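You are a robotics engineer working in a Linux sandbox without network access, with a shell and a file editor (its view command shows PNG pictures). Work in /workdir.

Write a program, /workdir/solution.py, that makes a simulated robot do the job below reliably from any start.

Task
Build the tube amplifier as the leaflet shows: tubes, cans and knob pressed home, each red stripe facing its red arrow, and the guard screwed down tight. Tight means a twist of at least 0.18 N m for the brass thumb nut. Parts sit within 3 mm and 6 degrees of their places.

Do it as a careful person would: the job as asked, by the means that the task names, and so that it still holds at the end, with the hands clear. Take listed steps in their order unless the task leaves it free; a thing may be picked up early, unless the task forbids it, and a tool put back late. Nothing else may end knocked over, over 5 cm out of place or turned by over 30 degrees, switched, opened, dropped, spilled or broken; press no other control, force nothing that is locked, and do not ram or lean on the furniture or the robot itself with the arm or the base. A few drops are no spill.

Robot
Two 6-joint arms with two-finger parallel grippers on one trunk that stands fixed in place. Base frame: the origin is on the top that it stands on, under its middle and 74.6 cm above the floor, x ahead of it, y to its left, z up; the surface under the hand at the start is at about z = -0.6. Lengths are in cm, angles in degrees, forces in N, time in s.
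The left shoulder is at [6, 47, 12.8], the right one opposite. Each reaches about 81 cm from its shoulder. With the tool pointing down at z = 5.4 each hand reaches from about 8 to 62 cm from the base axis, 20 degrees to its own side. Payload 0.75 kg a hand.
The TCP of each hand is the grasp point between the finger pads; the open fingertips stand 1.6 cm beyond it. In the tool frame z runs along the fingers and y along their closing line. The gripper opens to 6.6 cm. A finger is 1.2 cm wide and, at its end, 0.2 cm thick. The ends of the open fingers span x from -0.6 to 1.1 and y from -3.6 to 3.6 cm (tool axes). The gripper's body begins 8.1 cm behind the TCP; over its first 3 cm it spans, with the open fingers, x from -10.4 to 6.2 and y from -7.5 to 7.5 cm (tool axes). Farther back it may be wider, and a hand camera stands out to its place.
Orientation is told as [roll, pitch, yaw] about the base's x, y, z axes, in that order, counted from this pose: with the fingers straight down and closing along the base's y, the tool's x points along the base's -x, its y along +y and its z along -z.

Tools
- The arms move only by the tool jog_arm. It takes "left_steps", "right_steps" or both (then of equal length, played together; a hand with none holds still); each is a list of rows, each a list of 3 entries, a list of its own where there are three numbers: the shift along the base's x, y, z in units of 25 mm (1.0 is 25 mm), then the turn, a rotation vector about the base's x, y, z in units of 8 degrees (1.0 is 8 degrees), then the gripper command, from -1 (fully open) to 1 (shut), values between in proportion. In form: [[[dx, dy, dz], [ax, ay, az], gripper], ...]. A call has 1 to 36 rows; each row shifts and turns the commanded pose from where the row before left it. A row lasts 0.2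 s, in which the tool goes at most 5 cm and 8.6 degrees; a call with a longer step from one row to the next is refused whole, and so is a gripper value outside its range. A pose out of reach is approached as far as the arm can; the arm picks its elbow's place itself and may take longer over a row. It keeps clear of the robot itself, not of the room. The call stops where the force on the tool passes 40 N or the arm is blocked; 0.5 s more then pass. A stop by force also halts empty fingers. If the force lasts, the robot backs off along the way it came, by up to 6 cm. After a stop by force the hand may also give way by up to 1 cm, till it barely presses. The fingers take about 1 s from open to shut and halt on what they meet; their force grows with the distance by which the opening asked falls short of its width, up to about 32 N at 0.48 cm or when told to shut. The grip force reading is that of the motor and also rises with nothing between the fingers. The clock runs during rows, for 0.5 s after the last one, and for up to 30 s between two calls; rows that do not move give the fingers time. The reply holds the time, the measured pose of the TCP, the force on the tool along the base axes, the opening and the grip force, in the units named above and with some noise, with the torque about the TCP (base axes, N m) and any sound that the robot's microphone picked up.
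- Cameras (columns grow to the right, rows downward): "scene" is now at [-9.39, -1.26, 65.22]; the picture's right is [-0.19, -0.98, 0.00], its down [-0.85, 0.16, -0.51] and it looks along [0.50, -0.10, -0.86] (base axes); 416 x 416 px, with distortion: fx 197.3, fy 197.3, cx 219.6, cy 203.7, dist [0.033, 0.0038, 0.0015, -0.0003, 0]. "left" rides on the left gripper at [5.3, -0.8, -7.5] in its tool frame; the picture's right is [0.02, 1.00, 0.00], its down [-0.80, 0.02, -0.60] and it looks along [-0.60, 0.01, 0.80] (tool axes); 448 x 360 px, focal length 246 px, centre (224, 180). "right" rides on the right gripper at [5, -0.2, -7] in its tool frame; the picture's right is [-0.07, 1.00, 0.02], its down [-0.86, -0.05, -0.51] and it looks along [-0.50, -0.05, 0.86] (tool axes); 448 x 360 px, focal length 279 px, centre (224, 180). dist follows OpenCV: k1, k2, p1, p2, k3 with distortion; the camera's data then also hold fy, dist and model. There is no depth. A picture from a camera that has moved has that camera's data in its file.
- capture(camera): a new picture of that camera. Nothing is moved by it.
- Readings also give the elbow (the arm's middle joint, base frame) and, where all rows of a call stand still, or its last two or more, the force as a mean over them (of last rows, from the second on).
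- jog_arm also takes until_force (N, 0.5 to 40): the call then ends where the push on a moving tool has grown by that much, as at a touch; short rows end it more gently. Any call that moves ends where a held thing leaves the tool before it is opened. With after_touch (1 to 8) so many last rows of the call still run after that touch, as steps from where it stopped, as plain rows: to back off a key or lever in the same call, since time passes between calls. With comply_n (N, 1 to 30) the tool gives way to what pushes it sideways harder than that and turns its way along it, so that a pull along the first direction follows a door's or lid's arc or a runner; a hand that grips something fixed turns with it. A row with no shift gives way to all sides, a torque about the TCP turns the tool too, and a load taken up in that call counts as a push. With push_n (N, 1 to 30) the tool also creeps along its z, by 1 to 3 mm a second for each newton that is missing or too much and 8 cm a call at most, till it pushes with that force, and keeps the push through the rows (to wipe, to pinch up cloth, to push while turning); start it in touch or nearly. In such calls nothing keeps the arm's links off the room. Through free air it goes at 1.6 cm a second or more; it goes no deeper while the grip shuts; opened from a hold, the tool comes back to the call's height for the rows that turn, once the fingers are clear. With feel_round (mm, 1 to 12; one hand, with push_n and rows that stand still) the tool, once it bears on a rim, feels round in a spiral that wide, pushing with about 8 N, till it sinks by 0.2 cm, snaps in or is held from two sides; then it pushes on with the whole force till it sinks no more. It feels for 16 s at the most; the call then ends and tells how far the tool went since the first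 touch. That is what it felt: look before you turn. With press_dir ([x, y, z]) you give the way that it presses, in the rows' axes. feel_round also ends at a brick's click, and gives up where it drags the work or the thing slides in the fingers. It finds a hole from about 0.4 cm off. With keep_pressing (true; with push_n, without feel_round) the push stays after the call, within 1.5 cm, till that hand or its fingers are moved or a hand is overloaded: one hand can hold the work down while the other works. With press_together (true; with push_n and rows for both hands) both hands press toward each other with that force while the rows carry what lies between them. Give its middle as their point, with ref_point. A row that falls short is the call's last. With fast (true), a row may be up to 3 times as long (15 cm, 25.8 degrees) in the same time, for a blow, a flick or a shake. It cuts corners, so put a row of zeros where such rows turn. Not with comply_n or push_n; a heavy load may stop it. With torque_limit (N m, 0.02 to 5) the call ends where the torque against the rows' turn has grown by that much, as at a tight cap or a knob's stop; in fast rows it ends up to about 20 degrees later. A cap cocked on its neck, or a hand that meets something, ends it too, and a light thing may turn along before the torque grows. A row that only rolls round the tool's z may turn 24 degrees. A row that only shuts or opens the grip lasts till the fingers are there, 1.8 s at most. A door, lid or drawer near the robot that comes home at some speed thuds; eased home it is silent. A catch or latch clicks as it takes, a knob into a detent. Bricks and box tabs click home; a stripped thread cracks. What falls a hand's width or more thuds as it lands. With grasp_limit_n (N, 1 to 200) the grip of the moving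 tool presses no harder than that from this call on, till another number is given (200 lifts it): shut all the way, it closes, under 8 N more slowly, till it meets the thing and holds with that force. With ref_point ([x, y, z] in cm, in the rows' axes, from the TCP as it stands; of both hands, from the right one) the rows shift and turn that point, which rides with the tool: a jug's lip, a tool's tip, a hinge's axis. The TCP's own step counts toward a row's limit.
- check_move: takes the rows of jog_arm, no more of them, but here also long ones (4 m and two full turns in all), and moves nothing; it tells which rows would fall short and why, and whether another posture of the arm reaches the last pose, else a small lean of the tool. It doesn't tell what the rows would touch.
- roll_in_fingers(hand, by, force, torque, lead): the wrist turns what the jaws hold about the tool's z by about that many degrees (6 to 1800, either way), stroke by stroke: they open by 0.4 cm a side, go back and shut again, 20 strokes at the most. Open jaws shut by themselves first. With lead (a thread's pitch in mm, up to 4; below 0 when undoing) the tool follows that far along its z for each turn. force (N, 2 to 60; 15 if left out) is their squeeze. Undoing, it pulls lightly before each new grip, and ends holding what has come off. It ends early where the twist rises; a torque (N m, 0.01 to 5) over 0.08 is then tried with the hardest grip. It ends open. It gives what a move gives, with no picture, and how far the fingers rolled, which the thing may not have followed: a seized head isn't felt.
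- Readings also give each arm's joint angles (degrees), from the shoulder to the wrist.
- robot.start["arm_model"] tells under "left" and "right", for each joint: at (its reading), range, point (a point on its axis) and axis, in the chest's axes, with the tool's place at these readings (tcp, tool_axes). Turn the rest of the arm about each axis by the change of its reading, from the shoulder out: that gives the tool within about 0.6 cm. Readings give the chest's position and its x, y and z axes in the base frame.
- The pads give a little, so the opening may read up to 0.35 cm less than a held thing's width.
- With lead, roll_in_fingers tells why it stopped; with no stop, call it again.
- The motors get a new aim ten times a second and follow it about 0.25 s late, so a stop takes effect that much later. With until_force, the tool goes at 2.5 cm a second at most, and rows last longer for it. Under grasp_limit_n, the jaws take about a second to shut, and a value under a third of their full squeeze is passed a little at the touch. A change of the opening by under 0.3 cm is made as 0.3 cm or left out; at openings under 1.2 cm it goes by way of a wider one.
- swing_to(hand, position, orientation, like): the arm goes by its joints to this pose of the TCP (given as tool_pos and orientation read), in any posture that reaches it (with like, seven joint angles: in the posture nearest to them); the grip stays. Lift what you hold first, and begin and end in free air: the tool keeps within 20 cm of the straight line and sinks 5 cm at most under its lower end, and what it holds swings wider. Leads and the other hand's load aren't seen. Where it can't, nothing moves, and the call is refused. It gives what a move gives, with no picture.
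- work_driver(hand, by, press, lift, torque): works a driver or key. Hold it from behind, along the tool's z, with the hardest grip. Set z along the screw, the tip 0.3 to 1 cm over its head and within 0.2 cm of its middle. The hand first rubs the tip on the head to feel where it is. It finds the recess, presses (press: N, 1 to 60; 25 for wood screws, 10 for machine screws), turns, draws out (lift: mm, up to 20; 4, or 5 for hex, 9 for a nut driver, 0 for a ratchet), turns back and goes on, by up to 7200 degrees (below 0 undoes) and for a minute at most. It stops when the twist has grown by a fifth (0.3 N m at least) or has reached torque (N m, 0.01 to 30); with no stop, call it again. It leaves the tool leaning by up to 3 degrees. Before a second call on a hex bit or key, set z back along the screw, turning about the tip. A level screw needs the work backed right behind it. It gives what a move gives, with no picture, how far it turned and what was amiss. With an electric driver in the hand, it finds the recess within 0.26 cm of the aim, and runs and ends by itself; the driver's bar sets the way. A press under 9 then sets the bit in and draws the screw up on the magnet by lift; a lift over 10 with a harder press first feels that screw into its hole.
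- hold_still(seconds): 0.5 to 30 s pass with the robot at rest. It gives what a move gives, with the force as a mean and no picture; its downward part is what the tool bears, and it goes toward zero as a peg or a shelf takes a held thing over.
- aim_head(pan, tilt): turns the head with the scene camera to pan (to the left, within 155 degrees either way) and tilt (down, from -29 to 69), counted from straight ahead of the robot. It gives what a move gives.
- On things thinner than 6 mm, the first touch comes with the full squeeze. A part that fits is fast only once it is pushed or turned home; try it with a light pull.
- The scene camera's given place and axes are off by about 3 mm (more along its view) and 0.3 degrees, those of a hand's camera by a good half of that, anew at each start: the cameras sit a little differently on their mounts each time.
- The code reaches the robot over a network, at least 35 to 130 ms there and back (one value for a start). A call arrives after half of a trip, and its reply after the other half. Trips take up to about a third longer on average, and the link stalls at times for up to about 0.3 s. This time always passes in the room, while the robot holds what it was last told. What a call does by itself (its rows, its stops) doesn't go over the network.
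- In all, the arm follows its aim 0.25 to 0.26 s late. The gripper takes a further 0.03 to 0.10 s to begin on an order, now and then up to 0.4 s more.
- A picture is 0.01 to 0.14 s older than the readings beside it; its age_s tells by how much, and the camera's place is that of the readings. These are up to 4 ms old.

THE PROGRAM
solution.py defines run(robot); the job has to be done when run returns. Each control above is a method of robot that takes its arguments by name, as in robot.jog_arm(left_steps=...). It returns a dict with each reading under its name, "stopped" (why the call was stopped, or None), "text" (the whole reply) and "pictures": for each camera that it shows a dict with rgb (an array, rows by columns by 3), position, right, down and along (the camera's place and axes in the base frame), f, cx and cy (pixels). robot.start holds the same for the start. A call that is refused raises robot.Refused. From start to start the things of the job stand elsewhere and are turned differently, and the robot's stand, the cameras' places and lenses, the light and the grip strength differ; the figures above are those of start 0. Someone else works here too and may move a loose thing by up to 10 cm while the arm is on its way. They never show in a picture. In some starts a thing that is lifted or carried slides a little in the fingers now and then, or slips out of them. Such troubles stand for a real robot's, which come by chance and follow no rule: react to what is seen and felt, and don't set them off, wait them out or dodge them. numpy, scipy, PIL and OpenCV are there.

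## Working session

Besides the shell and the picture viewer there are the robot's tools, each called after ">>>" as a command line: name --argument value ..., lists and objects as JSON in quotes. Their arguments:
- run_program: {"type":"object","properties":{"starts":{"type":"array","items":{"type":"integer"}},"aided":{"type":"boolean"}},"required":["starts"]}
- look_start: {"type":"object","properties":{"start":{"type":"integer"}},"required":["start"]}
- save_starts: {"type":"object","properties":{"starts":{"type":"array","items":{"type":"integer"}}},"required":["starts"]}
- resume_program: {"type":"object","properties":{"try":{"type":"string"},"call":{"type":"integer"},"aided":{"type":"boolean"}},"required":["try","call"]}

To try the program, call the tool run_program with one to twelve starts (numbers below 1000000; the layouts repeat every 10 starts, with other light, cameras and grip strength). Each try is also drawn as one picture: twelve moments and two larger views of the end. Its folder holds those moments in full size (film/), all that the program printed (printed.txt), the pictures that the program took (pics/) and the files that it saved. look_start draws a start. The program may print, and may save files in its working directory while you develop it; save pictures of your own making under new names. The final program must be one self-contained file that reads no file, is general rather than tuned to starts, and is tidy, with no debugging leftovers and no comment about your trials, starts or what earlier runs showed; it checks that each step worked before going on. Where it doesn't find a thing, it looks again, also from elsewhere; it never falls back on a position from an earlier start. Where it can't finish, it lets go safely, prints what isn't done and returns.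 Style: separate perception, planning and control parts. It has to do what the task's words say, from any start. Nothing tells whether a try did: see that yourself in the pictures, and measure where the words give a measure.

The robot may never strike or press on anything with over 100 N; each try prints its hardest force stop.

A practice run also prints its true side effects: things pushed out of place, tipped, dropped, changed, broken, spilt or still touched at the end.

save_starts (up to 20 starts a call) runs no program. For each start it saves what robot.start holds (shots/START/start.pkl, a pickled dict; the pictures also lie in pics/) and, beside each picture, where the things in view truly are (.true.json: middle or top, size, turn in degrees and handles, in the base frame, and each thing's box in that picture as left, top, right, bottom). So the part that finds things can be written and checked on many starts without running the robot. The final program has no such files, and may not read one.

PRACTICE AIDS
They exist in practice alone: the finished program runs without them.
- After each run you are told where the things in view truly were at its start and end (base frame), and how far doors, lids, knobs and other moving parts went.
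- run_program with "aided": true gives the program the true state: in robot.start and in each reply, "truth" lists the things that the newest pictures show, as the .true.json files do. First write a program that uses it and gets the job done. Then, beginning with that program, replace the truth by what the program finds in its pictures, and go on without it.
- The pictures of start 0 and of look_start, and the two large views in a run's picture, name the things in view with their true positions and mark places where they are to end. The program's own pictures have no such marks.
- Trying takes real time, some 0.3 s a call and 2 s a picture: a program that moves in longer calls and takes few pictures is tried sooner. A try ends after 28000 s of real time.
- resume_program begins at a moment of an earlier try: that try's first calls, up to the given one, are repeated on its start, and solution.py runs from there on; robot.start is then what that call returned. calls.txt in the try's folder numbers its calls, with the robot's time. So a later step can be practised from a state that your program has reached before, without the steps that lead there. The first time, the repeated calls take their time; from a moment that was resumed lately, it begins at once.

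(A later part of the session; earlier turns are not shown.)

```bash
cd /workdir; ls; ls src dev runs; wc -l src/*.py dev/*.py
```

```text
build.sh
dev
pics
runs
shots
solution.py
src
start0
truth.txt
dev:
ba.pkl
ba.py
base.py
cal.py
dump.py
e1.py
e2.py
e3.py
e4.py
e5.py
fing.py
fr.py
fr2.py
lib.py
mont.py
ortho.py
util.py

runs:
002_start4
003_start4
004_start6
005_start6
006_start3
006_start4
006_start6
007_start4
007_start6

src:
00_head.py
10_geometry.py
20_shapes.py
30_vision.py
35_calibration.py
60_control.py
   16 src/00_head.py
  186 src/10_geometry.py
  159 src/20_shapes.py
  163 src/30_vision.py
   70 src/35_calibration.py
  150 src/60_control.py
   99 dev/ba.py
   89 dev/base.py
   41 dev/cal.py
    7 dev/dump.py
   16 dev/e1.py
   42 dev/e2.py
   34 dev/e3.py
   31 dev/e4.py
   25 dev/e5.py
   20 dev/fing.py
   22 dev/fr.py
   16 dev/fr2.py
  754 dev/lib.py
   17 dev/mont.py
   14 dev/ortho.py
   62 dev/util.py
 2033 total
```

```bash
cd /workdir; cat src/00_head.py src/10_geometry.py src/20_shapes.py
```

```text
"""Builds the tube amplifier: cans, large tubes, small tubes, knob, pillars, guard, thumb nuts.

Lengths are in cm, angles in degrees, forces in N. A pose is a 4 x 4 matrix.
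"""
import itertools
from collections import namedtuple
from dataclasses import dataclass, field

import cv2
import numpy as np
from scipy.optimize import least_squares
from scipy.spatial.transform import Rotation


class Setback(Exception):
    """A step did not work out; the caller looks again and tries anew."""
# ======================================================================================
# Geometry and kinematics
# ======================================================================================

X, Y, Z = np.eye(3)
HANDS = ("left", "right")


def norm(v):
    return np.linalg.norm(v, axis=-1)


def unit(v):
    v = np.asarray(v, float)
    return v / np.maximum(norm(v), 1e-9)[..., None]


def dot(a, b):
    return (a * b).sum(-1)


def wrap(degrees):
    return (degrees + 180.0) % 360.0 - 180.0


def heading(v):
    return np.degrees(np.arctan2(v[..., 1], v[..., 0]))


def angle_between(a, b):
    return np.degrees(np.arccos(np.clip(dot(unit(a), unit(b)), -1, 1)))


def shift(x=0.0, y=0.0, z=0.0):
    """Pure translations; the arguments broadcast."""
    offset = np.stack(np.broadcast_arrays(x, y, z), -1)
    out = np.tile(np.eye(4), offset.shape[:-1] + (1, 1))
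    out[..., :3, 3] = offset
    return out


def shift_by(offset):
    return shift(*np.moveaxis(np.asarray(offset, float), -1, 0))


def turn(axis, degrees):
    """Pure rotations about the axis named "x", "y" or "z"."""
    angle = np.radians(np.asarray(degrees, float))
    i, j = {"x": (1, 2), "y": (2, 0), "z": (0, 1)}[axis]
    out = np.tile(np.eye(4), angle.shape + (1, 1))
    out[..., i, i] = out[..., j, j] = np.cos(angle)
    out[..., j, i] = np.sin(angle)
    out[..., i, j] = -np.sin(angle)
    return out


def twist(step):
    """The pose made of a shift (first three numbers) and a rotation vector (last three)."""
    step = np.asarray(step, float)
    out = shift_by(step[..., :3])
    out[..., :3, :3] = Rotation.from_rotvec(step[..., 3:], degrees=True).as_matrix()
    return out


def untwist(pose):
    spin = Rotation.from_matrix(pose[..., :3, :3]).as_rotvec(degrees=True)
    return np.concatenate([pose[..., :3, 3], spin], -1)


def inverse(pose):
    out = np.array(pose)
    out[..., :3, :3] = np.swapaxes(pose[..., :3, :3], -1, -2)
    out[..., :3, 3:] = -out[..., :3, :3] @ pose[..., :3, 3:]
    return out


def apply(pose, points):
    """Points (n, 3) or one point, carried by one pose or by a stack of poses."""
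    points = np.asarray(points, float)
    if points.ndim == 1:
        return pose[..., :3, :3] @ points + pose[..., :3, 3]
    return points @ np.swapaxes(pose[..., :3, :3], -1, -2) + pose[..., None, :3, 3]


def origin(pose):
    return pose[..., :3, 3]


def axis_of(pose):
    return pose[..., :3, 2]


def frame(point, z_axis, x_hint):
    """The pose at a point with this z axis and its x axis nearest to the hint."""
    z_axis = unit(z_axis)
    y_axis = unit(np.cross(z_axis, x_hint))
    out = shift_by(point)
    out[:3, :3] = np.column_stack([np.cross(y_axis, z_axis), y_axis, z_axis])
    return out


def grid(*ranges):
    """All combinations of the given values, as one flat array for each range."""
    return [values.ravel() for values in np.meshgrid(*ranges, indexing="ij")]


class Kinematics:
    """One arm. Joint angles are true ones; the motors read them with an offset and some flex."""

    UPPER_ARM = (5.955, 30.0)
    FOREARM = 30.0
    HAND = 19.97
    LOW = np.array([-170.0, -98.0, 19.0, -170.0, 12.0, -171.0])
    HIGH = np.array([170.0, 67.0, 172.0, 170.0, 119.0, 171.0])
    # link, mass in kg, centre of mass in the link's frame
    MASSES = ((1, 0.79, (2, 0, 20.6)), (2, 0.32, (0, 0, 10.5)), (3, 0.41, (0, 0, -4.9)),
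              (4, 0.115, (0, 0, 4.7)), (5, 0.6, (-1.0, 0, -9.0)))

    def __init__(self, hand, start):
        self.side = 1.0 if hand == "right" else -1.0
        self.shoulder = np.array(start["arm_model"][hand]["point"][1]) + [0, 0, 12.8]
        self.offset = np.zeros(6)
        self.flex = np.zeros(6)

    def links(self, q):
        """Poses of turret, upper arm, forearm, forearm's end, wrist and tool."""
        q = np.moveaxis(np.asarray(q, float), -1, 0)
        turret = shift_by(self.shoulder) @ turn("z", self.side * q[0])
        upper = turret @ turn("y", q[1])
        fore = upper @ shift(self.UPPER_ARM[0], 0, self.UPPER_ARM[1]) @ turn("y", q[2])
        end = fore @ shift(z=self.FOREARM) @ turn("z", self.side * q[3])
        wrist = end @ turn("y", q[4])
        tool = wrist @ shift(z=self.HAND) @ turn("z", self.side * q[5])
        return turret, upper, fore, end, wrist, tool

    def tool(self, q):
        return self.links(q)[5]

    def joints(self, tool):
        """Joint angles for tool poses; NaN where the wrist is out of reach."""
        reach = origin(tool) - self.HAND * axis_of(tool) - self.shoulder
        swing, radius = heading(reach), norm(reach[..., :2])
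        upper, kink = np.hypot(*self.UPPER_ARM), np.arctan2(*self.UPPER_ARM)
        cosine = (dot(reach, reach) - upper ** 2 - self.FOREARM ** 2) / (2 * upper * self.FOREARM)
        bend = np.arccos(np.where(np.abs(cosine) <= 1, cosine, np.nan))
        lean = np.arctan2(radius, reach[..., 2]) - np.arctan2(
            self.FOREARM * np.sin(bend), upper + self.FOREARM * np.cos(bend))
        rest = turn("y", -np.degrees(lean + bend)) @ turn("z", -swing) @ tool
        return np.stack([
            self.side * swing, np.degrees(lean - kink), np.degrees(bend + kink),
            self.side * heading(rest[..., :3, 2]),
            np.degrees(np.arccos(np.clip(rest[..., 2, 2], -1, 1))),
            self.side * np.degrees(np.arctan2(rest[..., 2, 1], -rest[..., 2, 0]))], -1)

    def slack(self, q):
        """Degrees left to the nearest joint limit; negative where out of reach."""
        motors = q - self.offset
        return np.nan_to_num(np.minimum(motors - self.LOW, self.HIGH - motors).min(-1), nan=-99.0)

    def jacobian(self, q, point=None):
        """Shift of a point on the tool (cm) and turn of the tool (rad) for a radian of each joint."""
        links = self.links(q)
        point = origin(links[5]) if point is None else point
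        axes = np.array([link[:3, 1] if j in (1, 2, 4) else self.side * link[:3, 2]
                         for j, link in enumerate(links)])
        levers = point - np.array([origin(link) for link in links])
        return np.vstack([np.cross(axes, levers).T, axes.T])

    def weight_torques(self, q):
        """What the arm's own weight puts on each joint, in N m."""
        links = self.links(q)
        torques = np.zeros(np.shape(q))
        for carrier, mass, centre in self.MASSES:
            place = apply(links[carrier], centre)
            for j in range(1, carrier + 1):
                axis = links[j][..., :3, 1] if j in (1, 2, 4) else self.side * axis_of(links[j])
                lever = place - origin(links[j])
                torques[..., j] += 0.0981 * mass * (lever[..., 0] * axis[..., 1]
                                                    - lever[..., 1] * axis[..., 0])
        return torques

    def true_angles(self, motors):
        return motors + self.offset + self.flex * self.weight_torques(motors)

    def motor_angles(self, q):
        return q - self.offset - self.flex * self.weight_torques(q - self.offset)
# ======================================================================================
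# Shapes of the kit and of the robot
# ======================================================================================

# Edge samples of a shape. Across an edge, along `outward`, the picture grows in `colour`;
# a colour of zeros stands for any change.
Edges = namedtuple("Edges", "points tangents outward colour")

GREY = np.full(3, 1 / 3)
ANY_COLOUR = np.zeros(3)


def join(edges):
    return Edges(*map(np.concatenate, zip(*edges)))


def choose(edges, keep):
    return Edges(*(values[keep] for values in edges))


def line_edge(start, end, outward, colour, count):
    start, end = np.asarray(start, float), np.asarray(end, float)
    points = start + (np.arange(count)[:, None] + 0.5) / count * (end - start)
    return Edges(points, *(np.tile(v, (count, 1)).astype(float)
                           for v in (unit(end - start), outward, colour)))


def circle_edge(centre, radius, colour, count):
    outward = turn("z", np.arange(count) * 360.0 / count)[:, :3, 0]
    return Edges(centre + radius * outward, np.cross(Z, outward), outward,
                 np.tile(colour, (count, 1)))


def facing(edges, eye):
    """Cosine between each edge's outward direction and the way to the eye."""
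    return dot(unit(eye - edges.points), edges.outward)


def hole_edges(centre, radius, depth, colour, count, eye):
    """The outline of what shows through an upright hole whose top rim is at `centre`."""
    rims = [np.asarray(centre, float), np.asarray(centre, float) - depth * Z]
    edges = []
    for rim, other in (rims, rims[::-1]):
        edge = circle_edge(rim, radius, colour, count)
        rays = eye - edge.points
        crossing = edge.points + rays * ((other[2] - rim[2]) / rays[:, 2:])
        edges.append(choose(edge, norm(crossing - other) < radius))
    return join(edges)


@dataclass
class Solid:
    """A box, or a cylinder about its z axis, given by its middle and its half sizes."""
    pose: np.ndarray
    half: np.ndarray
    round: bool = False

    def moved(self, pose):
        return Solid(pose @ self.pose, self.half, self.round)

    def scaled(self, scale):
        pose = self.pose.copy()
        pose[:3, 3] *= scale
        return Solid(pose, self.half * scale, self.round)

    def grown(self, margin):
        return Solid(self.pose, self.half + margin, self.round)

    def distance(self, points):
        local = np.abs((points - origin(self.pose)) @ self.pose[:3, :3])
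        x, y, z = np.moveaxis(local, -1, 0)
        beyond = ([np.hypot(x, y) - self.half[0]] if self.round
                  else [x - self.half[0], y - self.half[1]]) + [z - self.half[2]]
        outside = np.sqrt(sum(np.maximum(d, 0) ** 2 for d in beyond))
        return outside + np.minimum(np.maximum.reduce(beyond), 0)

    def hides(self, points, eye):
        """Which of the points cannot be seen from the eye."""
        starts = (points - origin(self.pose)) @ self.pose[:3, :3]
        rays = (eye - points) @ self.pose[:3, :3]
        rays[np.abs(rays) < 1e-9] = 1e-9
        near, far = np.sort([(-self.half - starts) / rays, (self.half - starts) / rays], axis=0)
        if self.round:
            square = dot(rays[:, :2], rays[:, :2])
            middle = -dot(starts[:, :2], rays[:, :2]) / square
            spread = middle ** 2 - (dot(starts[:, :2], starts[:, :2]) - self.half[0] ** 2) / square
            chord = np.sign(spread) * np.sqrt(np.abs(spread))
            near[:, 0], far[:, 0] = middle - chord, middle + chord
        return np.minimum(far.min(1), 1) > np.maximum(near.max(1), 0)


def box(low, high):
    low, high = np.asarray(low, float), np.asarray(high, float)
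    return Solid(shift_by((low + high) / 2), (high - low) / 2)


def post(x, y, radius, bottom, top):
    return Solid(shift(x, y, (bottom + top) / 2), np.array([radius, radius, (top - bottom) / 2]), True)


class Chassis:
    """The origin is the middle of the top plate; x runs from V1 to V4, y from knob to transformer."""

    HEIGHT = 5.0
    ROW = -0.5
    SOCKET_TOP = 0.93
    ROD_X, ROD_TOP, ROD_RADIUS = 10.8, 12.05, 0.3
    LARGE_X, SMALL_X = 2.8, 7.2
    CAN_X, CAN_Y = 8.5, 5.2
    KNOB_Y, SHAFT_TOP = -6.0, 1.4

    def edges(self, eye):
        edges = []
        for side in (-1, 1):
            edges.append(line_edge([side * 11.47, -8, -0.1], [side * 11.47, 8, -0.1], side * X, -GREY, 24))
            rim = line_edge([-11, side * 8.49, -0.12], [11, side * 8.49, -0.12], side * Y, -GREY, 32)
            edges.append(choose(rim, facing(rim, eye) < -0.02))
            for x, outer, inner in ((self.LARGE_X, 1.69, 0.99), (self.SMALL_X, 1.19, 0.69)):
                edges.append(circle_edge([side * x, self.ROW, self.SOCKET_TOP], outer, -Z, 20))
                edges.append(hole_edges([side * x, self.ROW, 0.86], inner, 0.09, GREY, 20, eye))
            for height, sense in ((0.9, -1), (0.0, 1)):
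                ring = circle_edge([side * self.CAN_X, self.CAN_Y, height], 1.33, GREY, 28)
                edges.append(choose(ring, sense * facing(ring, eye) > 0))
            x = side * self.LARGE_X
            edges += [line_edge([x + lean * 0.06, -2.36, 0], [x + lean * 0.28, -2.96, 0], [lean, 0.4, 0], Y, 3)
                      for lean in (-1, 1)]
            edges.append(line_edge([x - 0.2, -3.1, 0], [x + 0.2, -3.1, 0], -Y, Y, 3))
        return join(edges)

    def body(self):
        return box([-12.9, -8.7, -self.HEIGHT], [12.9, 8.7, 0])

    def transformer(self):
        return [box([-3.7, 2.7, 0], [3.7, 7.7, 5.9]), box([-4.1, 4.0, 0], [4.1, 6.4, 6.4])]

    def rods(self):
        return [post(side * self.ROD_X, self.ROW, self.ROD_RADIUS, 0, self.ROD_TOP) for side in (-1, 1)]

    def screens(self):
        return self.transformer() + self.rods()

    def solids(self):
        sockets = [post(side * x, y, radius, 0, self.SOCKET_TOP) for side in (-1, 1) for x, y, radius in (
            (self.LARGE_X, self.ROW, 1.7), (self.SMALL_X, self.ROW, 1.2), (self.CAN_X, self.CAN_Y, 1.35))]
        shaft = post(0, self.KNOB_Y, 0.3, 0, self.SHAFT_TOP)
        return [self.body(), shaft] + sockets + self.transformer() + self.rods()


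CHASSIS = Chassis()

FULL_OPENING = 6.6
# cross-sections of a finger in the tool frame: z, least and greatest x, thickness
FINGER = np.array([[1.6, -0.3, 0.95, 0.3], [-0.5, -0.6, 1.7, 0.9], [-3.0, -1.2, 2.5, 1.7],
                   [-5.5, -1.6, 3.3, 2.2]])


def finger_corners(opening, side):
    return np.array([[x, side * (opening / 2 + y), z]
                     for z, low, high, thickness in FINGER for x in (low, high) for y in (0, thickness)])
```

```bash
cd /workdir; cat src/30_vision.py src/35_calibration.py src/60_control.py; cat dev/util.py; cat dev/e5.py
```

```text
# ======================================================================================
# Perception: pictures and the fitting of shapes to their edges
# ======================================================================================

def camera_pose(picture):
    pose = shift_by(picture["position"])
    axes = np.column_stack([picture["right"], picture["down"], picture["along"]])
    pose[:3, :3] = Rotation.from_matrix(axes).as_matrix()
    return pose


def sample(image, pixels):
    """Bilinear lookup at an array of (column, row) pairs; zero outside the image."""
    flat = pixels.reshape(-1, 2).astype(np.float32)
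    padded = np.pad(flat, ((0, 1024 - len(flat) % 1024), (0, 0))).reshape(-1, 1024, 2)
    values = cv2.remap(image, padded, None, cv2.INTER_LINEAR)
    return values.reshape((-1,) + image.shape[2:])[:len(flat)].reshape(pixels.shape[:-1] + image.shape[2:])


class View:
    """A picture without distortion, its camera's pose, and which of its pixels show the work."""

    def __init__(self, picture, pose):
        self.pose = pose
        self.focal = picture["f"]
        self.centre = np.array([picture["cx"], picture["cy"]]) - 0.5
        rgb = np.ascontiguousarray(picture["rgb"])
        if "dist" in picture:
            lens = np.array([[self.focal, 0, self.centre[0]],
                             [0, picture.get("fy", self.focal), self.centre[1]], [0, 0, 1]])
            ideal = np.array([[self.focal, 0, self.centre[0]], [0, self.focal, self.centre[1]], [0, 0, 1]])
            maps = cv2.initUndistortRectifyMap(lens, np.asarray(picture["dist"], float), None, ideal,
                                               rgb.shape[1::-1], cv2.CV_32FC1)
            rgb = cv2.remap(rgb, *maps, cv2.INTER_CUBIC)
        self.rgb = rgb
        self.image = cv2.GaussianBlur(rgb.astype(np.float32), (0, 0), 0.7)
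        self.clear = np.zeros(rgb.shape[:2], np.uint8)
        self.clear[3:-3, 3:-3] = 1

    @property
    def eye(self):
        return origin(self.pose)

    def local(self, points):
        return (points - self.eye) @ self.pose[:3, :3]

    def pixels(self, points):
        local = self.local(points)
        return local[..., :2] / np.maximum(local[..., 2:], 0.1) * self.focal + self.centre

    def rays(self, pixels):
        flat = (pixels - self.centre) / self.focal
        return np.concatenate([flat, np.ones_like(flat[..., :1])], -1) @ self.pose[:3, :3].T

    def on_level(self, pixels, height):
        rays = self.rays(np.asarray(pixels, float))
        return self.eye + rays * (height - self.eye[2]) / np.minimum(rays[..., 2:], -1e-3)

    def blank(self, corners, border):
        """Marks what the hull of these corners covers as not showing the work."""
        hull = cv2.convexHull(np.clip(self.pixels(corners), -5000, 5000).astype(np.int32))
        cv2.fillConvexPoly(self.clear, hull, 0)
        cv2.polylines(self.clear, [hull], True, 0, 2 * border + 1)

    def sees(self, points, screens=()):
        seen = sample(self.clear, self.pixels(points)) > 0
        for solid in screens:
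            seen &= ~solid.hides(points, self.eye)
        return seen

    def normals(self, pose, edges):
        """Pixels of the edges of a shape at one pose or many, and their outward unit normals."""
        pixels = self.pixels(apply(pose, edges.points))
        along = self.pixels(apply(pose, edges.points + 0.01 * edges.tangents)) - pixels
        out = self.pixels(apply(pose, edges.points + 0.01 * edges.outward)) - pixels
        normals = unit(along[..., ::-1] * [-1, 1])
        return pixels, normals * np.where(dot(normals, out) < 0, -1, 1)[..., None]


def visible_edges(shape, scale, pose, view, screens=()):
    """The edges of a shape that the view should show, in the shape's frame and at its scale."""
    edges = shape.edges(apply(inverse(pose), view.eye) / scale)
    edges = edges._replace(points=edges.points * scale)
    screens = [*screens, *(solid.scaled(scale).moved(pose).grown(0.15) for solid in shape.screens())]
    return choose(edges, view.sees(apply(pose, edges.points), screens))


def edge_strength(change, colour):
    """How well changes of colour across edges agree with what is expected there."""
    return np.where(colour.any(-1), dot(change, colour), norm(change) / np.sqrt(3))


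def nearest_edges(view, pixels, normals, colour, reach):
    """Offsets along the normals to the picture's edges, and the strengths of those edges."""
    steps = np.arange(-reach - 1, reach + 1.01, 0.5)
    profiles = sample(view.image, pixels[:, None] + steps[:, None] * normals[:, None])
    strength = edge_strength(profiles[:, 2:] - profiles[:, :-2], colour[:, None])
    before, here, after = strength[:, :-2], strength[:, 1:-1], strength[:, 2:]
    steps = steps[2:-2]
    peaks = np.where((here >= before) & (here > after), np.maximum(here, 0), 0)
    best = np.arange(len(pixels)), np.argmax(np.sqrt(peaks) * np.exp(-0.7 * (steps / reach) ** 2), 1)
    bend = np.minimum(before[best] - 2 * here[best] + after[best], -1e-6)
    return steps[best[1]] + 0.25 * np.clip((before[best] - after[best]) / bend, -1, 1), peaks[best]


def edge_scores(view, edges, poses, blur):
    """For each pose, the summed agreement of the edges with the picture smoothed by `blur` pixels."""
    smooth = cv2.GaussianBlur(view.image, (0, 0), blur)
    scores = np.zeros(len(poses))
    if not len(edges.points):
        return scores
    slopes = [cv2.Sobel(smooth, cv2.CV_32F, *order, scale=np.hypot(blur, 1) / 8) * view.clear[..., None]
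              for order in ((1, 0), (0, 1))]
    for first in range(0, len(poses), 1000):
        pixels, normals = view.normals(poses[first:first + 1000], edges)
        right, down = (sample(slope, pixels) for slope in slopes)
        across = right * normals[..., :1] + down * normals[..., 1:]
        along = down * normals[..., :1] - right * normals[..., 1:]
        strength = edge_strength(across, edges.colour) - np.abs(edge_strength(along, edges.colour))
        scores[first:first + 1000] = np.tanh(strength / 10).sum(-1)
    return scores


# information: inverse covariance of the pose's twist from the pictures alone;
# support: the share of the expected edges that were found; count: how many were expected
Fit = namedtuple("Fit", "pose information support count")


def fit_shape(shape, scale, guess, views, spread, reaches=(6, 4, 3, 2), screens=(), start=None):
    """The pose near the guess at which the shape's edges lie on those of the pictures.

    `spread` is how far the guess may be off, along and about the axes of the shape.
    """
    pose = guess if start is None else start
    prior = np.diag(1.0 / np.square(spread))
    for reach in reaches:
        rows, offsets, found = [], [], []
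        for view in views:
            edges = visible_edges(shape, scale, pose, view, screens)
            pixels, normals = view.normals(pose, edges)
            offset, strength = nearest_edges(view, pixels, normals, edges.colour, reach)
            nudged = view.pixels(apply(pose @ twist(1e-3 * np.eye(6)), edges.points))
            rows.append(dot(nudged - pixels, normals).T / 1e-3)
            offsets.append(offset)
            found.append(strength > 2.5)
        rows, offsets, found = map(np.concatenate, (rows, offsets, found))
        drift, step = untwist(inverse(guess) @ pose), np.zeros(6)
        for tolerance in reach * np.array([1.0, 0.6, 0.4, 0.25, 0.2]):
            weights = found / (1 + ((offsets - rows @ step) / tolerance) ** 2) / (2.5 * tolerance) ** 2
            information = rows.T @ (rows * weights[:, None])
            step = np.linalg.solve(information + prior, rows.T @ (weights * offsets) - prior @ drift)
        pose = pose @ twist(step)
    agreeing = found & (np.abs(offsets - rows @ step) < 0.8)
    return Fit(pose, information, agreeing.sum() / max(len(agreeing), 1), len(agreeing))


def find_chassis_near(view, scale, guess, screens=()):
    """Fits the chassis in a view whose camera may be turned by several degrees."""
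    edges = visible_edges(CHASSIS, scale, guess, view, screens)
    nod, pan, roll = grid(np.arange(-8, 8.1, 1.0), np.arange(-8, 8.1, 1.0), np.arange(-6, 6.1, 3.0))
    poses = view.pose @ turn("x", nod) @ turn("y", pan) @ turn("z", roll) @ inverse(view.pose) @ guess
    best = poses[np.argmax(edge_scores(view, choose(edges, slice(None, None, 2)), poses, 2.0))]
    return fit_shape(CHASSIS, scale, best, [view], [2, 2, 2, 4, 4, 4], (10, 7, 5, 3, 2, 2), screens)
# ======================================================================================
# Perception: calibration of arms and hand cameras on the chassis
# ======================================================================================

# seen: the chassis at nominal size in the camera's frame; place: counts the places it has stood at
Sighting = namedtuple("Sighting", "hand motors seen information place")


class Calibration:
    """Finds joint offsets, flex, camera mounts, the kit's scale and the chassis' pose together."""

    # what is known beforehand of an arm: joint offsets, flex in degrees for a N m, camera mount
    ARM_MEAN = np.r_[np.zeros(6), [0, 0.04, 0.1, 0.2, 0.2, 0], np.zeros(6)]
    ARM_SPREAD = np.r_[[1, 1, 1, 3, 3, 3], [0.001, 0.05, 0.08, 0.3, 0.3, 0.01], [0.2, 0.2, 0.3, 0.2, 0.2, 0.2]]
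    ENCODER_NOISE = 0.035

    def __init__(self, arms, chassis, scale):
        self.arms = arms
        self.first_scale = self.scale = scale
        self.guesses = [chassis]
        self.chassis = chassis
        self.sightings = []
        self.state = np.zeros(2 * len(self.ARM_SPREAD) + 5)
        self.covariance = np.eye(len(self.state))

    def unpack(self, state):
        """Sets the arms to this state; returns the scale and the chassis' poses in it."""
        for arm, values in zip(self.arms.values(), state[:36].reshape(2, -1)):
            arm.kinematics.offset, arm.kinematics.flex, mount = np.split(
                self.ARM_MEAN + self.ARM_SPREAD * values, 3)
            arm.mount = arm.given_mount @ twist(mount)
        places = [guess @ shift(x, y, state[37]) @ turn("z", 2 * yaw) for guess, (x, y, yaw)
                  in zip(self.guesses, state[38:].reshape(-1, 3) * self.place_spreads())]
        return self.first_scale * (1 + 0.04 * state[36]), places

    def place_spreads(self):
        return np.array([0.7] + [5.0] * (len(self.guesses) - 1))[:, None]

    def add(self, hand, motors, view, fit):
        seen = inverse(view.pose) @ fit.pose
        seen[:3, 3] /= self.scale
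        arm = self.arms[hand].kinematics
        wobble = arm.jacobian(motors, origin(fit.pose)) * self.ENCODER_NOISE
        back = fit.pose[:3, :3].T
        wobble = np.vstack([back @ np.radians(wobble[:3]), back @ wobble[3:]])
        covariance = (np.linalg.inv(fit.information + 0.01 * np.eye(6)) + wobble @ wobble.T
                      + np.diag(np.square([0.01, 0.01, 0.02, 0.05, 0.05, 0.02])))
        self.sightings.append(Sighting(hand, motors, seen, np.linalg.inv(covariance), len(self.guesses) - 1))
        self.solve()

    def solve(self):
        roots = np.array([np.linalg.cholesky(s.information).T for s in self.sightings])
        motors = np.array([s.motors for s in self.sightings])
        hands = np.array([s.hand for s in self.sightings])

        def residuals(state):
            scale, places = self.unpack(state)
            seen = np.array([s.seen for s in self.sightings])
            seen[:, :3, 3] *= scale
            for hand, arm in self.arms.items():
                own = hands == hand
                seen[own] = arm.camera(arm.kinematics.true_angles(motors[own])) @ seen[own]
            errors = untwist(inverse(np.array(places)[[s.place for s in self.sightings]]) @ seen)
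            return np.concatenate([(roots @ errors[..., None]).ravel(), state])

        result = least_squares(residuals, self.state, loss="soft_l1", f_scale=2.5, max_nfev=10)
        self.state, self.misfit = result.x, result.fun[:-len(result.x)].reshape(-1, 6)
        self.covariance = np.linalg.inv(result.jac.T @ result.jac)
        self.scale, places = self.unpack(self.state)
        self.chassis = places[-1]
# ======================================================================================
# Control: moving the soft arms accurately
# ======================================================================================

class Arm:
    """Drives one arm along joint paths, making up for the sag and the friction of its joints."""

    STIFFNESS = np.radians([43.0, 265.0, 227.0, 10.6, 37.0, 10.4])     # N m for a degree
    FRICTION = np.array([0.13, 0.50, 0.37, 0.07, 0.16, 0.11])          # degrees
    FRICTION_BY_LOAD = np.array([0.0, 0.075, 0.0, 0.25, 0.2, 0.0])     # degrees for a N m
    SAG = np.array([0.0, 0.26, 0.25, 0.0, 0.04, 0.0])
    SAG_BY_LOAD = np.array([0.0, 0.184, 0.0, 0.52, 0.39, 0.0])

    def __init__(self, robot, hand):
        self.robot, self.hand = robot, hand
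        self.kinematics = Kinematics(hand, robot.start)
        self.read(robot.start)
        picture = robot.start["pictures"].get(hand) or robot.capture(camera=hand)["pictures"][hand]
        self.focal = picture["f"]
        self.given_mount = inverse(self.kinematics.tool(self.motors)) @ camera_pose(picture)
        self.mount = self.given_mount
        self.sense = np.zeros(6)
        self.strain = np.zeros(6)
        self.asked_opening = self.opening
        self.at_rest = True

    def read(self, reply):
        """Takes the motor angles that best agree with the rounded readings of joints and tool."""
        motors = np.delete(np.array(reply[self.hand + "_joint angles"], float), 2)
        attitude = Rotation.from_euler("xyz", reply[self.hand + "_orientation"], degrees=True)
        tool = self.kinematics.tool(motors)
        spin = attitude * Rotation.from_matrix(np.diag([-1.0, 1.0, -1.0]) @ tool[:3, :3].T)
        weights = np.repeat([1 / 0.01, 1 / np.radians(0.03)], 3)
        errors = np.r_[reply[self.hand + "_tool_pos"] - origin(tool), spin.as_rotvec()] * weights
        rows = np.radians(self.kinematics.jacobian(motors)) * weights[:, None]
        self.motors = motors + np.linalg.solve(rows.T @ rows + np.eye(6) / 0.03 ** 2, rows.T @ errors)
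        self.opening = reply[self.hand + "_opening"]
        self.reply = reply

    @property
    def q(self):
        return self.kinematics.true_angles(self.motors)

    @property
    def pose(self):
        return self.kinematics.tool(self.q)

    def camera(self, q):
        return self.kinematics.tool(q) @ self.mount

    def aim(self, q, sense):
        """The motor aim under which joints that move in this sense come to rest at q."""
        load = self.kinematics.weight_torques(q)
        return (self.kinematics.motor_angles(q) - self.SAG - self.SAG_BY_LOAD * load
                + sense * (self.FRICTION + self.FRICTION_BY_LOAD * np.abs(load)))

    def send(self, aims, **options):
        """Jogs from the first aim through the others. Returns False if the robot stopped the move."""
        poses = self.kinematics.tool(np.array(aims))
        shifts = np.diff(origin(poses), axis=0) / 2.5
        turns = untwist(poses[1:] @ inverse(poses[:-1]))[:, 3:] / 8.0
        grip = float(np.clip(1 - 2 * self.asked_opening / FULL_OPENING, -1, 1))
        rows = [[a.tolist(), b.tolist(), grip] for a, b in zip(shifts, turns)]
        for first in range(0, len(rows), 36):
            self.read(self.robot.jog_arm(**{self.hand + "_steps": rows[first:first + 36]}, **options))
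            if self.reply["stopped"]:
                self.sense, self.strain = np.zeros(6), np.zeros(6)
                return False
        return True

    def paced(self, waypoints, speed):
        """One set of joint angles for each row, easing in and out, at `speed` cm a row at most."""
        knots = np.array([self.q, *waypoints])
        dense = np.concatenate([np.linspace(a, b, 24, endpoint=False) for a, b in zip(knots, knots[1:])]
                               + [knots[-1:]])
        poses = self.kinematics.tool(dense)
        steps = untwist(inverse(poses[:-1]) @ poses[1:])
        lengths = np.maximum.reduce([norm(steps[:, :3]), norm(steps[:, 3:]) / 1.8,
                                     np.abs(np.diff(dense, axis=0)).max(1) / 2.2])
        way = np.r_[0, np.cumsum(lengths + 1e-9)]
        count = int(np.ceil(way[-1] / speed + (1.3 if way[-1] > speed / 2 else 0)))
        shares = np.minimum.reduce([np.ones(count), 0.6 * np.arange(1, count + 1), 0.37 * np.arange(count, 0, -1)])
        stations = np.cumsum(shares) / shares.sum() * way[-1]
        return np.column_stack([np.interp(stations, way, angles) for angles in dense.T])

    def follow(self, waypoints, speed=3.5, rest=0, force=None):
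        """Goes through joint waypoints, then stays for `rest` rows. With a force (a vector), the
        aim ends so far beyond the last waypoint that the tool, if held there, presses with it."""
        path = self.paced(waypoints, speed)
        strain = np.zeros(6)
        if force is not None:
            strain = self.kinematics.jacobian(path[-1])[:3].T @ force / 100 / self.STIFFNESS
        strains = np.linspace(self.strain, strain, len(path) + 1)
        senses = [self.sense]
        for change in np.diff([self.q, *path], axis=0):
            senses.append(np.where(np.abs(change) > 0.004, np.sign(change), senses[-1]))
        aims = list(self.aim(np.array([self.q, *path]), np.array(senses)) + strains)
        self.sense, self.strain, self.at_rest = senses[-1], strain, rest >= 3
        return self.send(aims + aims[-1:] * rest)

    def straight(self, target, count=None):
        """Joint waypoints along the straight way to a tool pose."""
        start = self.pose
        step = untwist(inverse(start) @ target)
        count = count or int(np.ceil(max(norm(step[:3]), norm(step[3:]) / 3) + 1e-6))
        path = self.kinematics.joints(start @ twist(np.outer(np.arange(1, count + 1) / count, step)))
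        if self.kinematics.slack(path).min() < -3 or np.abs(np.diff([self.q, *path], axis=0)).max() > 40:
            raise Setback(f"the {self.hand} arm cannot go straight to its goal")
        return path

    def glide(self, target, speed=1.0, rest=0, force=None):
        return self.follow(self.straight(target), speed, rest, force)

    def settle(self, target, point=np.zeros(3), tolerance=0.05, tries=6):
        """Creeps till a point of the tool is within the tolerance of where the target pose has it."""
        for _ in range(tries):
            miss = apply(target, point) - apply(self.pose, point)
            lean = untwist(target @ inverse(self.pose))[3:]
            if norm(miss * [1, 1, 0.5]) < tolerance and norm(lean) < 0.5 + 4 * tolerance:
                return
            self.follow([self.q + self.nudge(miss, lean, apply(self.pose, point))], rest=3)

    def nudge(self, miss, lean, point):
        """A small change of the joints that corrects the tool, reversing as few of them as it can."""
        jacobian = self.kinematics.jacobian(self.q, point)
        weights = np.array([1, 1, 0.5, 0.12, 0.12, 0.12])
        rows = np.vstack([np.radians(jacobian[:3]), jacobian[3:]]) * weights[:, None]
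        wanted = np.r_[miss, lean] * weights
        options = []
        for moving in itertools.product((0.0, 1.0), repeat=6):
            used = rows * moving
            change = np.linalg.solve(used.T @ used + 1e-3 * np.eye(6), used.T @ wanted)
            doubt = moving * (0.02 + 0.15 * self.FRICTION * (change * self.sense <= 0))
            options.append((np.sum((used @ change - wanted) ** 2) + np.sum((rows * doubt) ** 2), change))
        return min(options, key=lambda option: option[0])[1]

    def set_opening(self, opening, **options):
        self.asked_opening = opening
        self.at_rest = True
        return self.send([self.motors] * 3, **options)

    def look(self):
        """A picture from the hand's camera, with the arm at rest and the fingers blanked."""
        if not self.at_rest:
            self.read(self.robot.hold_still(seconds=0.6))
            self.at_rest = True
        view = View(self.robot.capture(camera=self.hand)["pictures"][self.hand], self.camera(self.q))
        for side in (-1, 1):
            view.blank(apply(self.pose, finger_corners(self.opening, side)), 6)
        return view
import pickle, time, os, traceback
np.set_printoptions(precision=2, suppress=True, linewidth=200)
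_LOG = []
def log(*a):
    with open('log.txt', 'a') as f: print(*a, file=f)
class Spy:
    """records the replies of the robot"""
    def __init__(s, robot):
        s._r = robot; s.start = robot.start; s.Refused = robot.Refused; s.truth = {}; s.n = 0; s.clock = 0
        s._note(robot.start)
    def _note(s, r):
        if r.get('truth'): s.truth = r['truth']
        s.clock = r.get('clock', s.clock)
    def __getattr__(s, name):
        def call(**kw):
            r = getattr(s._r, name)(**kw); s.n += 1; s._note(r)
            known = ('clock', 'left_', 'right_', 'chest', 'head pan', 'taken', 'left joints allow', 'right joints allow')
            extra = [l for l in r['text'].split('\n') if not l.startswith(known)]
            if extra: log('   #', s.n, name, s.clock, extra)
            return r
        return call
def true_things(robot, name): return [t for t in robot.truth if t['name'] == name]
def keep(view, tag, **kw):
    _LOG.append(dict(rgb=view.rgb, pose=view.pose, f=view.focal, c=view.centre + .5, clear=np.packbits(view.clear), tag=tag, **kw)); return len(_LOG) - 1
def flush(): pickle.dump(_LOG, open('views.pkl', 'wb'))
def true_chassis(robot):
    t = true_things(robot, 'amplifier chassis')[0]; s = true_things(robot, 'amplifier project board')[0]['size'][0] / 82
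    return shift(t['centre'][0], t['centre'][1], t['foot_top_z'][0] + 5 * s) @ turn('z', t['yaw']), s
HOME = np.array([0, -25, 95, 0, 100, 0.])
def quick_calibration(robot, arms, n=8):
    C, s = true_chassis(robot)
    cal = Calibration(arms, C, 0.96)
    rng = np.random.default_rng(0)
    for h, arm in arms.items(): arm.follow([HOME])
    for h, arm in arms.items():
        N = 4000
        cams = shift_by(origin(C)) @ turn('z', rng.uniform(0, 360, N)) @ turn('y', 180 - rng.uniform(0, 55, N)) @ shift(z=-rng.uniform(22, 40, N)) @ turn('z', rng.uniform(0, 360, N)) @ turn('x', -14)
        tools = cams @ inverse(arm.mount); q = arm.kinematics.joints(tools)
        pts = apply(tools, np.array([[0, 0, 1.6], [-10.4, 0, -8], [6, 0, -7], [0, 7.5, -8], [0, -7.5, -8], [0, 0, -25]]))
        ok = (arm.kinematics.slack(q) > 3) & (pts[..., 2].min(1) > 22) & (pts[..., 0].max(1) < 58) & (abs(q[:, 3]) < 80) & (abs(q[:, 5]) < 140)
        q = q[ok]; chosen = [q[np.argmin(norm(q - np.median(q, 0)))]]
        W = np.array([2, 2, 1.5, 1.2, 1.5, .6])
        while len(chosen) < n: chosen.append(q[np.argmax(np.min([norm((q - c) * W) for c in chosen], 0))])
        while chosen:
            c = chosen.pop(int(np.argmin([abs(c - arm.q).max() for c in chosen])))
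            mid = (c + arm.q) / 2; mid[1] -= 8
            arm.follow([mid, c], rest=4)
            v = arm.look(); f = find_chassis_near(v, cal.scale, cal.chassis)
            keep(v, 'cal', hand=h, motors=arm.motors, fit=f.pose)
            log('cal', h, arm.q.round(0), 'sup %.2f' % f.support, f.count, untwist(inverse(cal.chassis) @ f.pose))
            if f.support > .6 and f.count > 100: cal.add(h, arm.motors, v, f)
        mid = (HOME + arm.q) / 2; mid[1] -= 10
        arm.follow([mid, HOME])
    log('scale', cal.scale, s, 'chassis err', untwist(inverse(C) @ cal.chassis), 'misfit', cal.misfit.std(0), robot.clock)
    for h, arm in arms.items(): log(h, arm.kinematics.offset, arm.kinematics.flex, untwist(inverse(arm.given_mount) @ arm.mount))
    return cal
def guarded(f):
    def run(robot):
        try: f(Spy(robot))
        except Exception: log(traceback.format_exc()); print(traceback.format_exc()[-600:])
        flush()
    return run
@guarded
def run(robot):
    arms = {h: Arm(robot, h) for h in HANDS}
    cal = quick_calibration(robot, arms)
    L, R = arms['left'], arms['right']
    rng = np.random.default_rng(1)
    DOWN = turn('y', 180)
    for k in range(5):
        T = shift(rng.uniform(25, 45), rng.uniform(15, 40), 22) @ turn('z', rng.uniform(-90, 30)) @ turn('y', -rng.uniform(0, 40)) @ DOWN
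        L.follow([L.kinematics.joints(shift(z=3) @ T)]); L.glide(T, rest=3)
        e = []
        for i in range(6):
            e.append(((apply(L.pose, 4 * Z) - apply(T, 4 * Z)) * 10).round(1)); L.settle(T, 4 * Z, 0.04, 1)
        log('settle', *e)
    T = shift(26, 8, 26) @ DOWN
    cam = frame([26, -17, 33], [0, 1, 0], [-1, 0, 0]) @ turn('x', -14)
    for roll in (0, 180):
        q = R.kinematics.joints(cam @ turn('x', 14) @ turn('z', roll) @ turn('x', -14) @ inverse(R.mount))
        if R.kinematics.slack(q) > 0 and abs(q[5]) < 120: break
    log(q)
    R.follow([q], rest=4)
    for yaw, op in ((0, 6.6), (-90, 6.6), (-90, 2.5), (-180, 2.5)):
        L.follow([L.kinematics.joints(shift(26, 8, 26) @ turn('z', yaw) @ DOWN)], rest=4); L.set_opening(op); L.at_rest = False
        keep(L.look(), 'own', tool=L.pose, opening=L.opening)
        keep(R.look(), 'gripper', tool=L.pose, opening=L.opening)
```

```bash
cd /workdir; cat dev/mont.py; cat build.sh; sed -n 1,40p truth.txt; cd dev; cat > g1.py <<'E'
import pickle,cv2,numpy as np
from lib import *
V=pickle.load(open('../runs/007_start6/views.pkl','rb'))
ims=[]
for v in V:
    if v['tag'] in('gripper','own'):
        ims.append(v['rgb'])
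im=np.vstack([np.hstack(ims[1::2]),np.hstack(ims[0::2])])
cv2.imwrite('/tmp/m.png',im[...,::-1])
E
python3 g1.py
```

```text
import sys, glob
from PIL import Image, ImageDraw
import argparse
ap=argparse.ArgumentParser(); ap.add_argument('files',nargs='+'); ap.add_argument('-c',type=int,default=4); ap.add_argument('-s',type=float,default=1); ap.add_argument('-r',action='store_true'); ap.add_argument('--crop',type=int,nargs=4); ap.add_argument('-o',default='/tmp/m.png')
a=ap.parse_args()
ims=[]
for f in a.files:
    im=Image.open(f).convert('RGB')
    if a.crop: im=im.crop(a.crop)
    if a.r: im=im.rotate(180)
    im=im.resize((int(im.width*a.s),int(im.height*a.s)),Image.LANCZOS)
    ImageDraw.Draw(im).text((3,3),f.split('/')[-1][:-4],fill=(255,255,0))
    ims.append(im)
w=max(i.width for i in ims); h=max(i.height for i in ims); c=min(a.c,len(ims))
W=Image.new('RGB',(w*c,h*((len(ims)+c-1)//c)))
for k,im in enumerate(ims): W.paste(im,((k%c)*w,(k//c)*h))
W.save(a.o)
#!/bin/sh
cd /workdir
python3 - "$@" <<'PY'
import sys, glob
parts=[open(f).read().strip('\n') for f in sorted(glob.glob('src/*.py'))+sys.argv[1:]]
open('solution.py','w').write('\n\n\n'.join(parts)+'\n')
open('dev/lib.py','w').write('\n\n\n'.join(parts[:len(glob.glob('src/*.py'))])+'\n')
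compile(open('solution.py').read(),'solution.py','exec')
PY
===  0
   amplifier chassis [41.1, -12.3, 8.8] [25.5, 17.2, 16.8] 102.0 0 [0.4, 17.2] {}
   guard pillar [47.3, -33.2, 5.5] [1.5, 1.4, 10.3] -23.0 0 [0.4, 10.7] {}
   guard pillar [49.8, -38.2, 5.5] [1.5, 1.4, 10.3] 105.0 0 [0.4, 10.7] {}
   tube guard [28.2, -37.3, 2.0] [24.1, 3.9, 0.5] 92.0 0 [1.8, 2.3] {}
   large vacuum tube [45.4, 13.1, 1.9] [3.2, 3.2, 8.6] 160.0 92 [-0.2, 4.1] {}
   large vacuum tube [41.4, 25.6, 1.9] [3.2, 3.2, 8.6] -1.0 92 [-0.4, 4.3] {}
   small vacuum tube [23.5, 0.7, 1.4] [2.1, 2.1, 6.2] -48.0 90 [0.0, 2.9] {}
   small vacuum tube [18.9, 14.1, 0.4] [2.1, 2.1, 6.2] 175.0 90 [-0.8, 1.6] {}
   capacitor can [48.6, 7.9, 1.6] [2.5, 2.5, 5.6] 26.0 90 [0.0, 3.3] {}
   capacitor can [24.8, -8.6, 1.6] [2.5, 2.5, 5.6] 79.0 90 [0.4, 2.9] {}
   brass thumb nut [24.0, -43.5, 1.2] [2.6, 2.6, 1.6] -147.0 0 [0.4, 2.0] {}
   brass thumb nut [20.5, -14.8, 0.2] [2.6, 2.6, 1.6] -1.0 0 [-0.6, 1.0] {}
   volume knob [15.7, 18.8, 0.3] [3.0, 3.0, 1.8] 43.0 0 [-0.6, 1.2] {}
   amplifier project board [38.1, -10.8, 0.9] [81.0, 32.6, 3.0] -88.0 0 [-0.6, 2.4] {}
   amplifier leaflet [66.6, 5.3, 12.3] [40.7, 18.6, 25.7] -90.0 0 [-0.6, 25.1] {}
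   duster [33.9, -66.9, 0.9] None None None None {'top_z': 5.6, 'lies_open': 0.32}
===  1
   amplifier chassis [37.2, 10.9, 9.0] [25.7, 17.3, 17.0] 156.0 0 [0.5, 17.5] {}
   guard pillar [41.0, -14.2, 5.7] [1.5, 1.4, 10.4] 109.0 0 [0.5, 10.9] {}
   guard pillar [45.6, -18.6, 5.7] [1.5, 1.4, 10.4] -167.0 0 [0.5, 10.9] {}
   tube guard [23.6, -18.2, 2.2] [24.3, 4.0, 0.5] 90.0 0 [1.9, 2.4] {}
   large vacuum tube [42.3, 25.3, 2.1] [3.2, 3.2, 8.7] 79.0 92 [0.1, 4.0] {}
   large vacuum tube [40.3, 43.5, 2.1] [3.2, 3.2, 8.7] -29.0 92 [-0.2, 4.4] {}
   small vacuum tube [14.5, 30.4, 0.6] [2.1, 2.1, 6.3] 51.0 90 [-0.7, 1.8] {}
   small vacuum tube [23.8, 23.6, 1.6] [2.1, 2.1, 6.3] -83.0 90 [0.1, 3.0] {}
   capacitor can [38.5, 36.8, 1.8] [2.5, 2.5, 5.7] -142.0 90 [0.2, 3.3] {}
   capacitor can [15.6, 25.8, 0.7] [2.5, 2.5, 5.7] 139.0 90 [-0.7, 2.2] {}
   brass thumb nut [14.9, -22.4, 0.3] [2.6, 2.6, 1.6] -30.0 0 [-0.5, 1.1] {}
   brass thumb nut [31.4, -19.8, 1.3] [2.6, 2.6, 1.6] -70.0 0 [0.5, 2.1] {}
   volume knob [13.3, 10.2, 0.4] [3.0, 3.0, 1.8] 10.0 0 [-0.5, 1.3] {}
   duster [28.4, -47.8, 1.0] None None None None {'top_z': 5.7, 'lies_open': 0.32}
   amplifier project board [34.6, 8.2, 1.0] [81.7, 32.9, 3.0] -90.0 0 [-0.5, 2.5] {}
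   amplifier leaflet [63.8, 24.4, 13.5] [44.2, 20.3, 27.9] -91.0 0 [-0.5, 27.4] {}
===  2
   amplifier chassis [40.1, 6.2, 8.4] [23.9, 16.1, 15.8] -95.0 0 [0.5, 16.3] {}
   guard pillar [42.8, -17.5, 5.3] [1.4, 1.3, 9.6] 75.0 0 [0.5, 10.1] {}
   guard pillar [41.1, -22.3, 5.3] [1.4, 1.3, 9.6] 106.0 0 [0.5, 10.1] {}
   tube guard [24.6, -18.4, 2.1] [22.6, 3.7, 0.5] 86.0 0 [1.8, 2.3] {}
   large vacuum tube [44.3, 28.0, 1.9] [3.0, 3.0, 8.0] -92.0 92 [0.1, 3.8] {}
```

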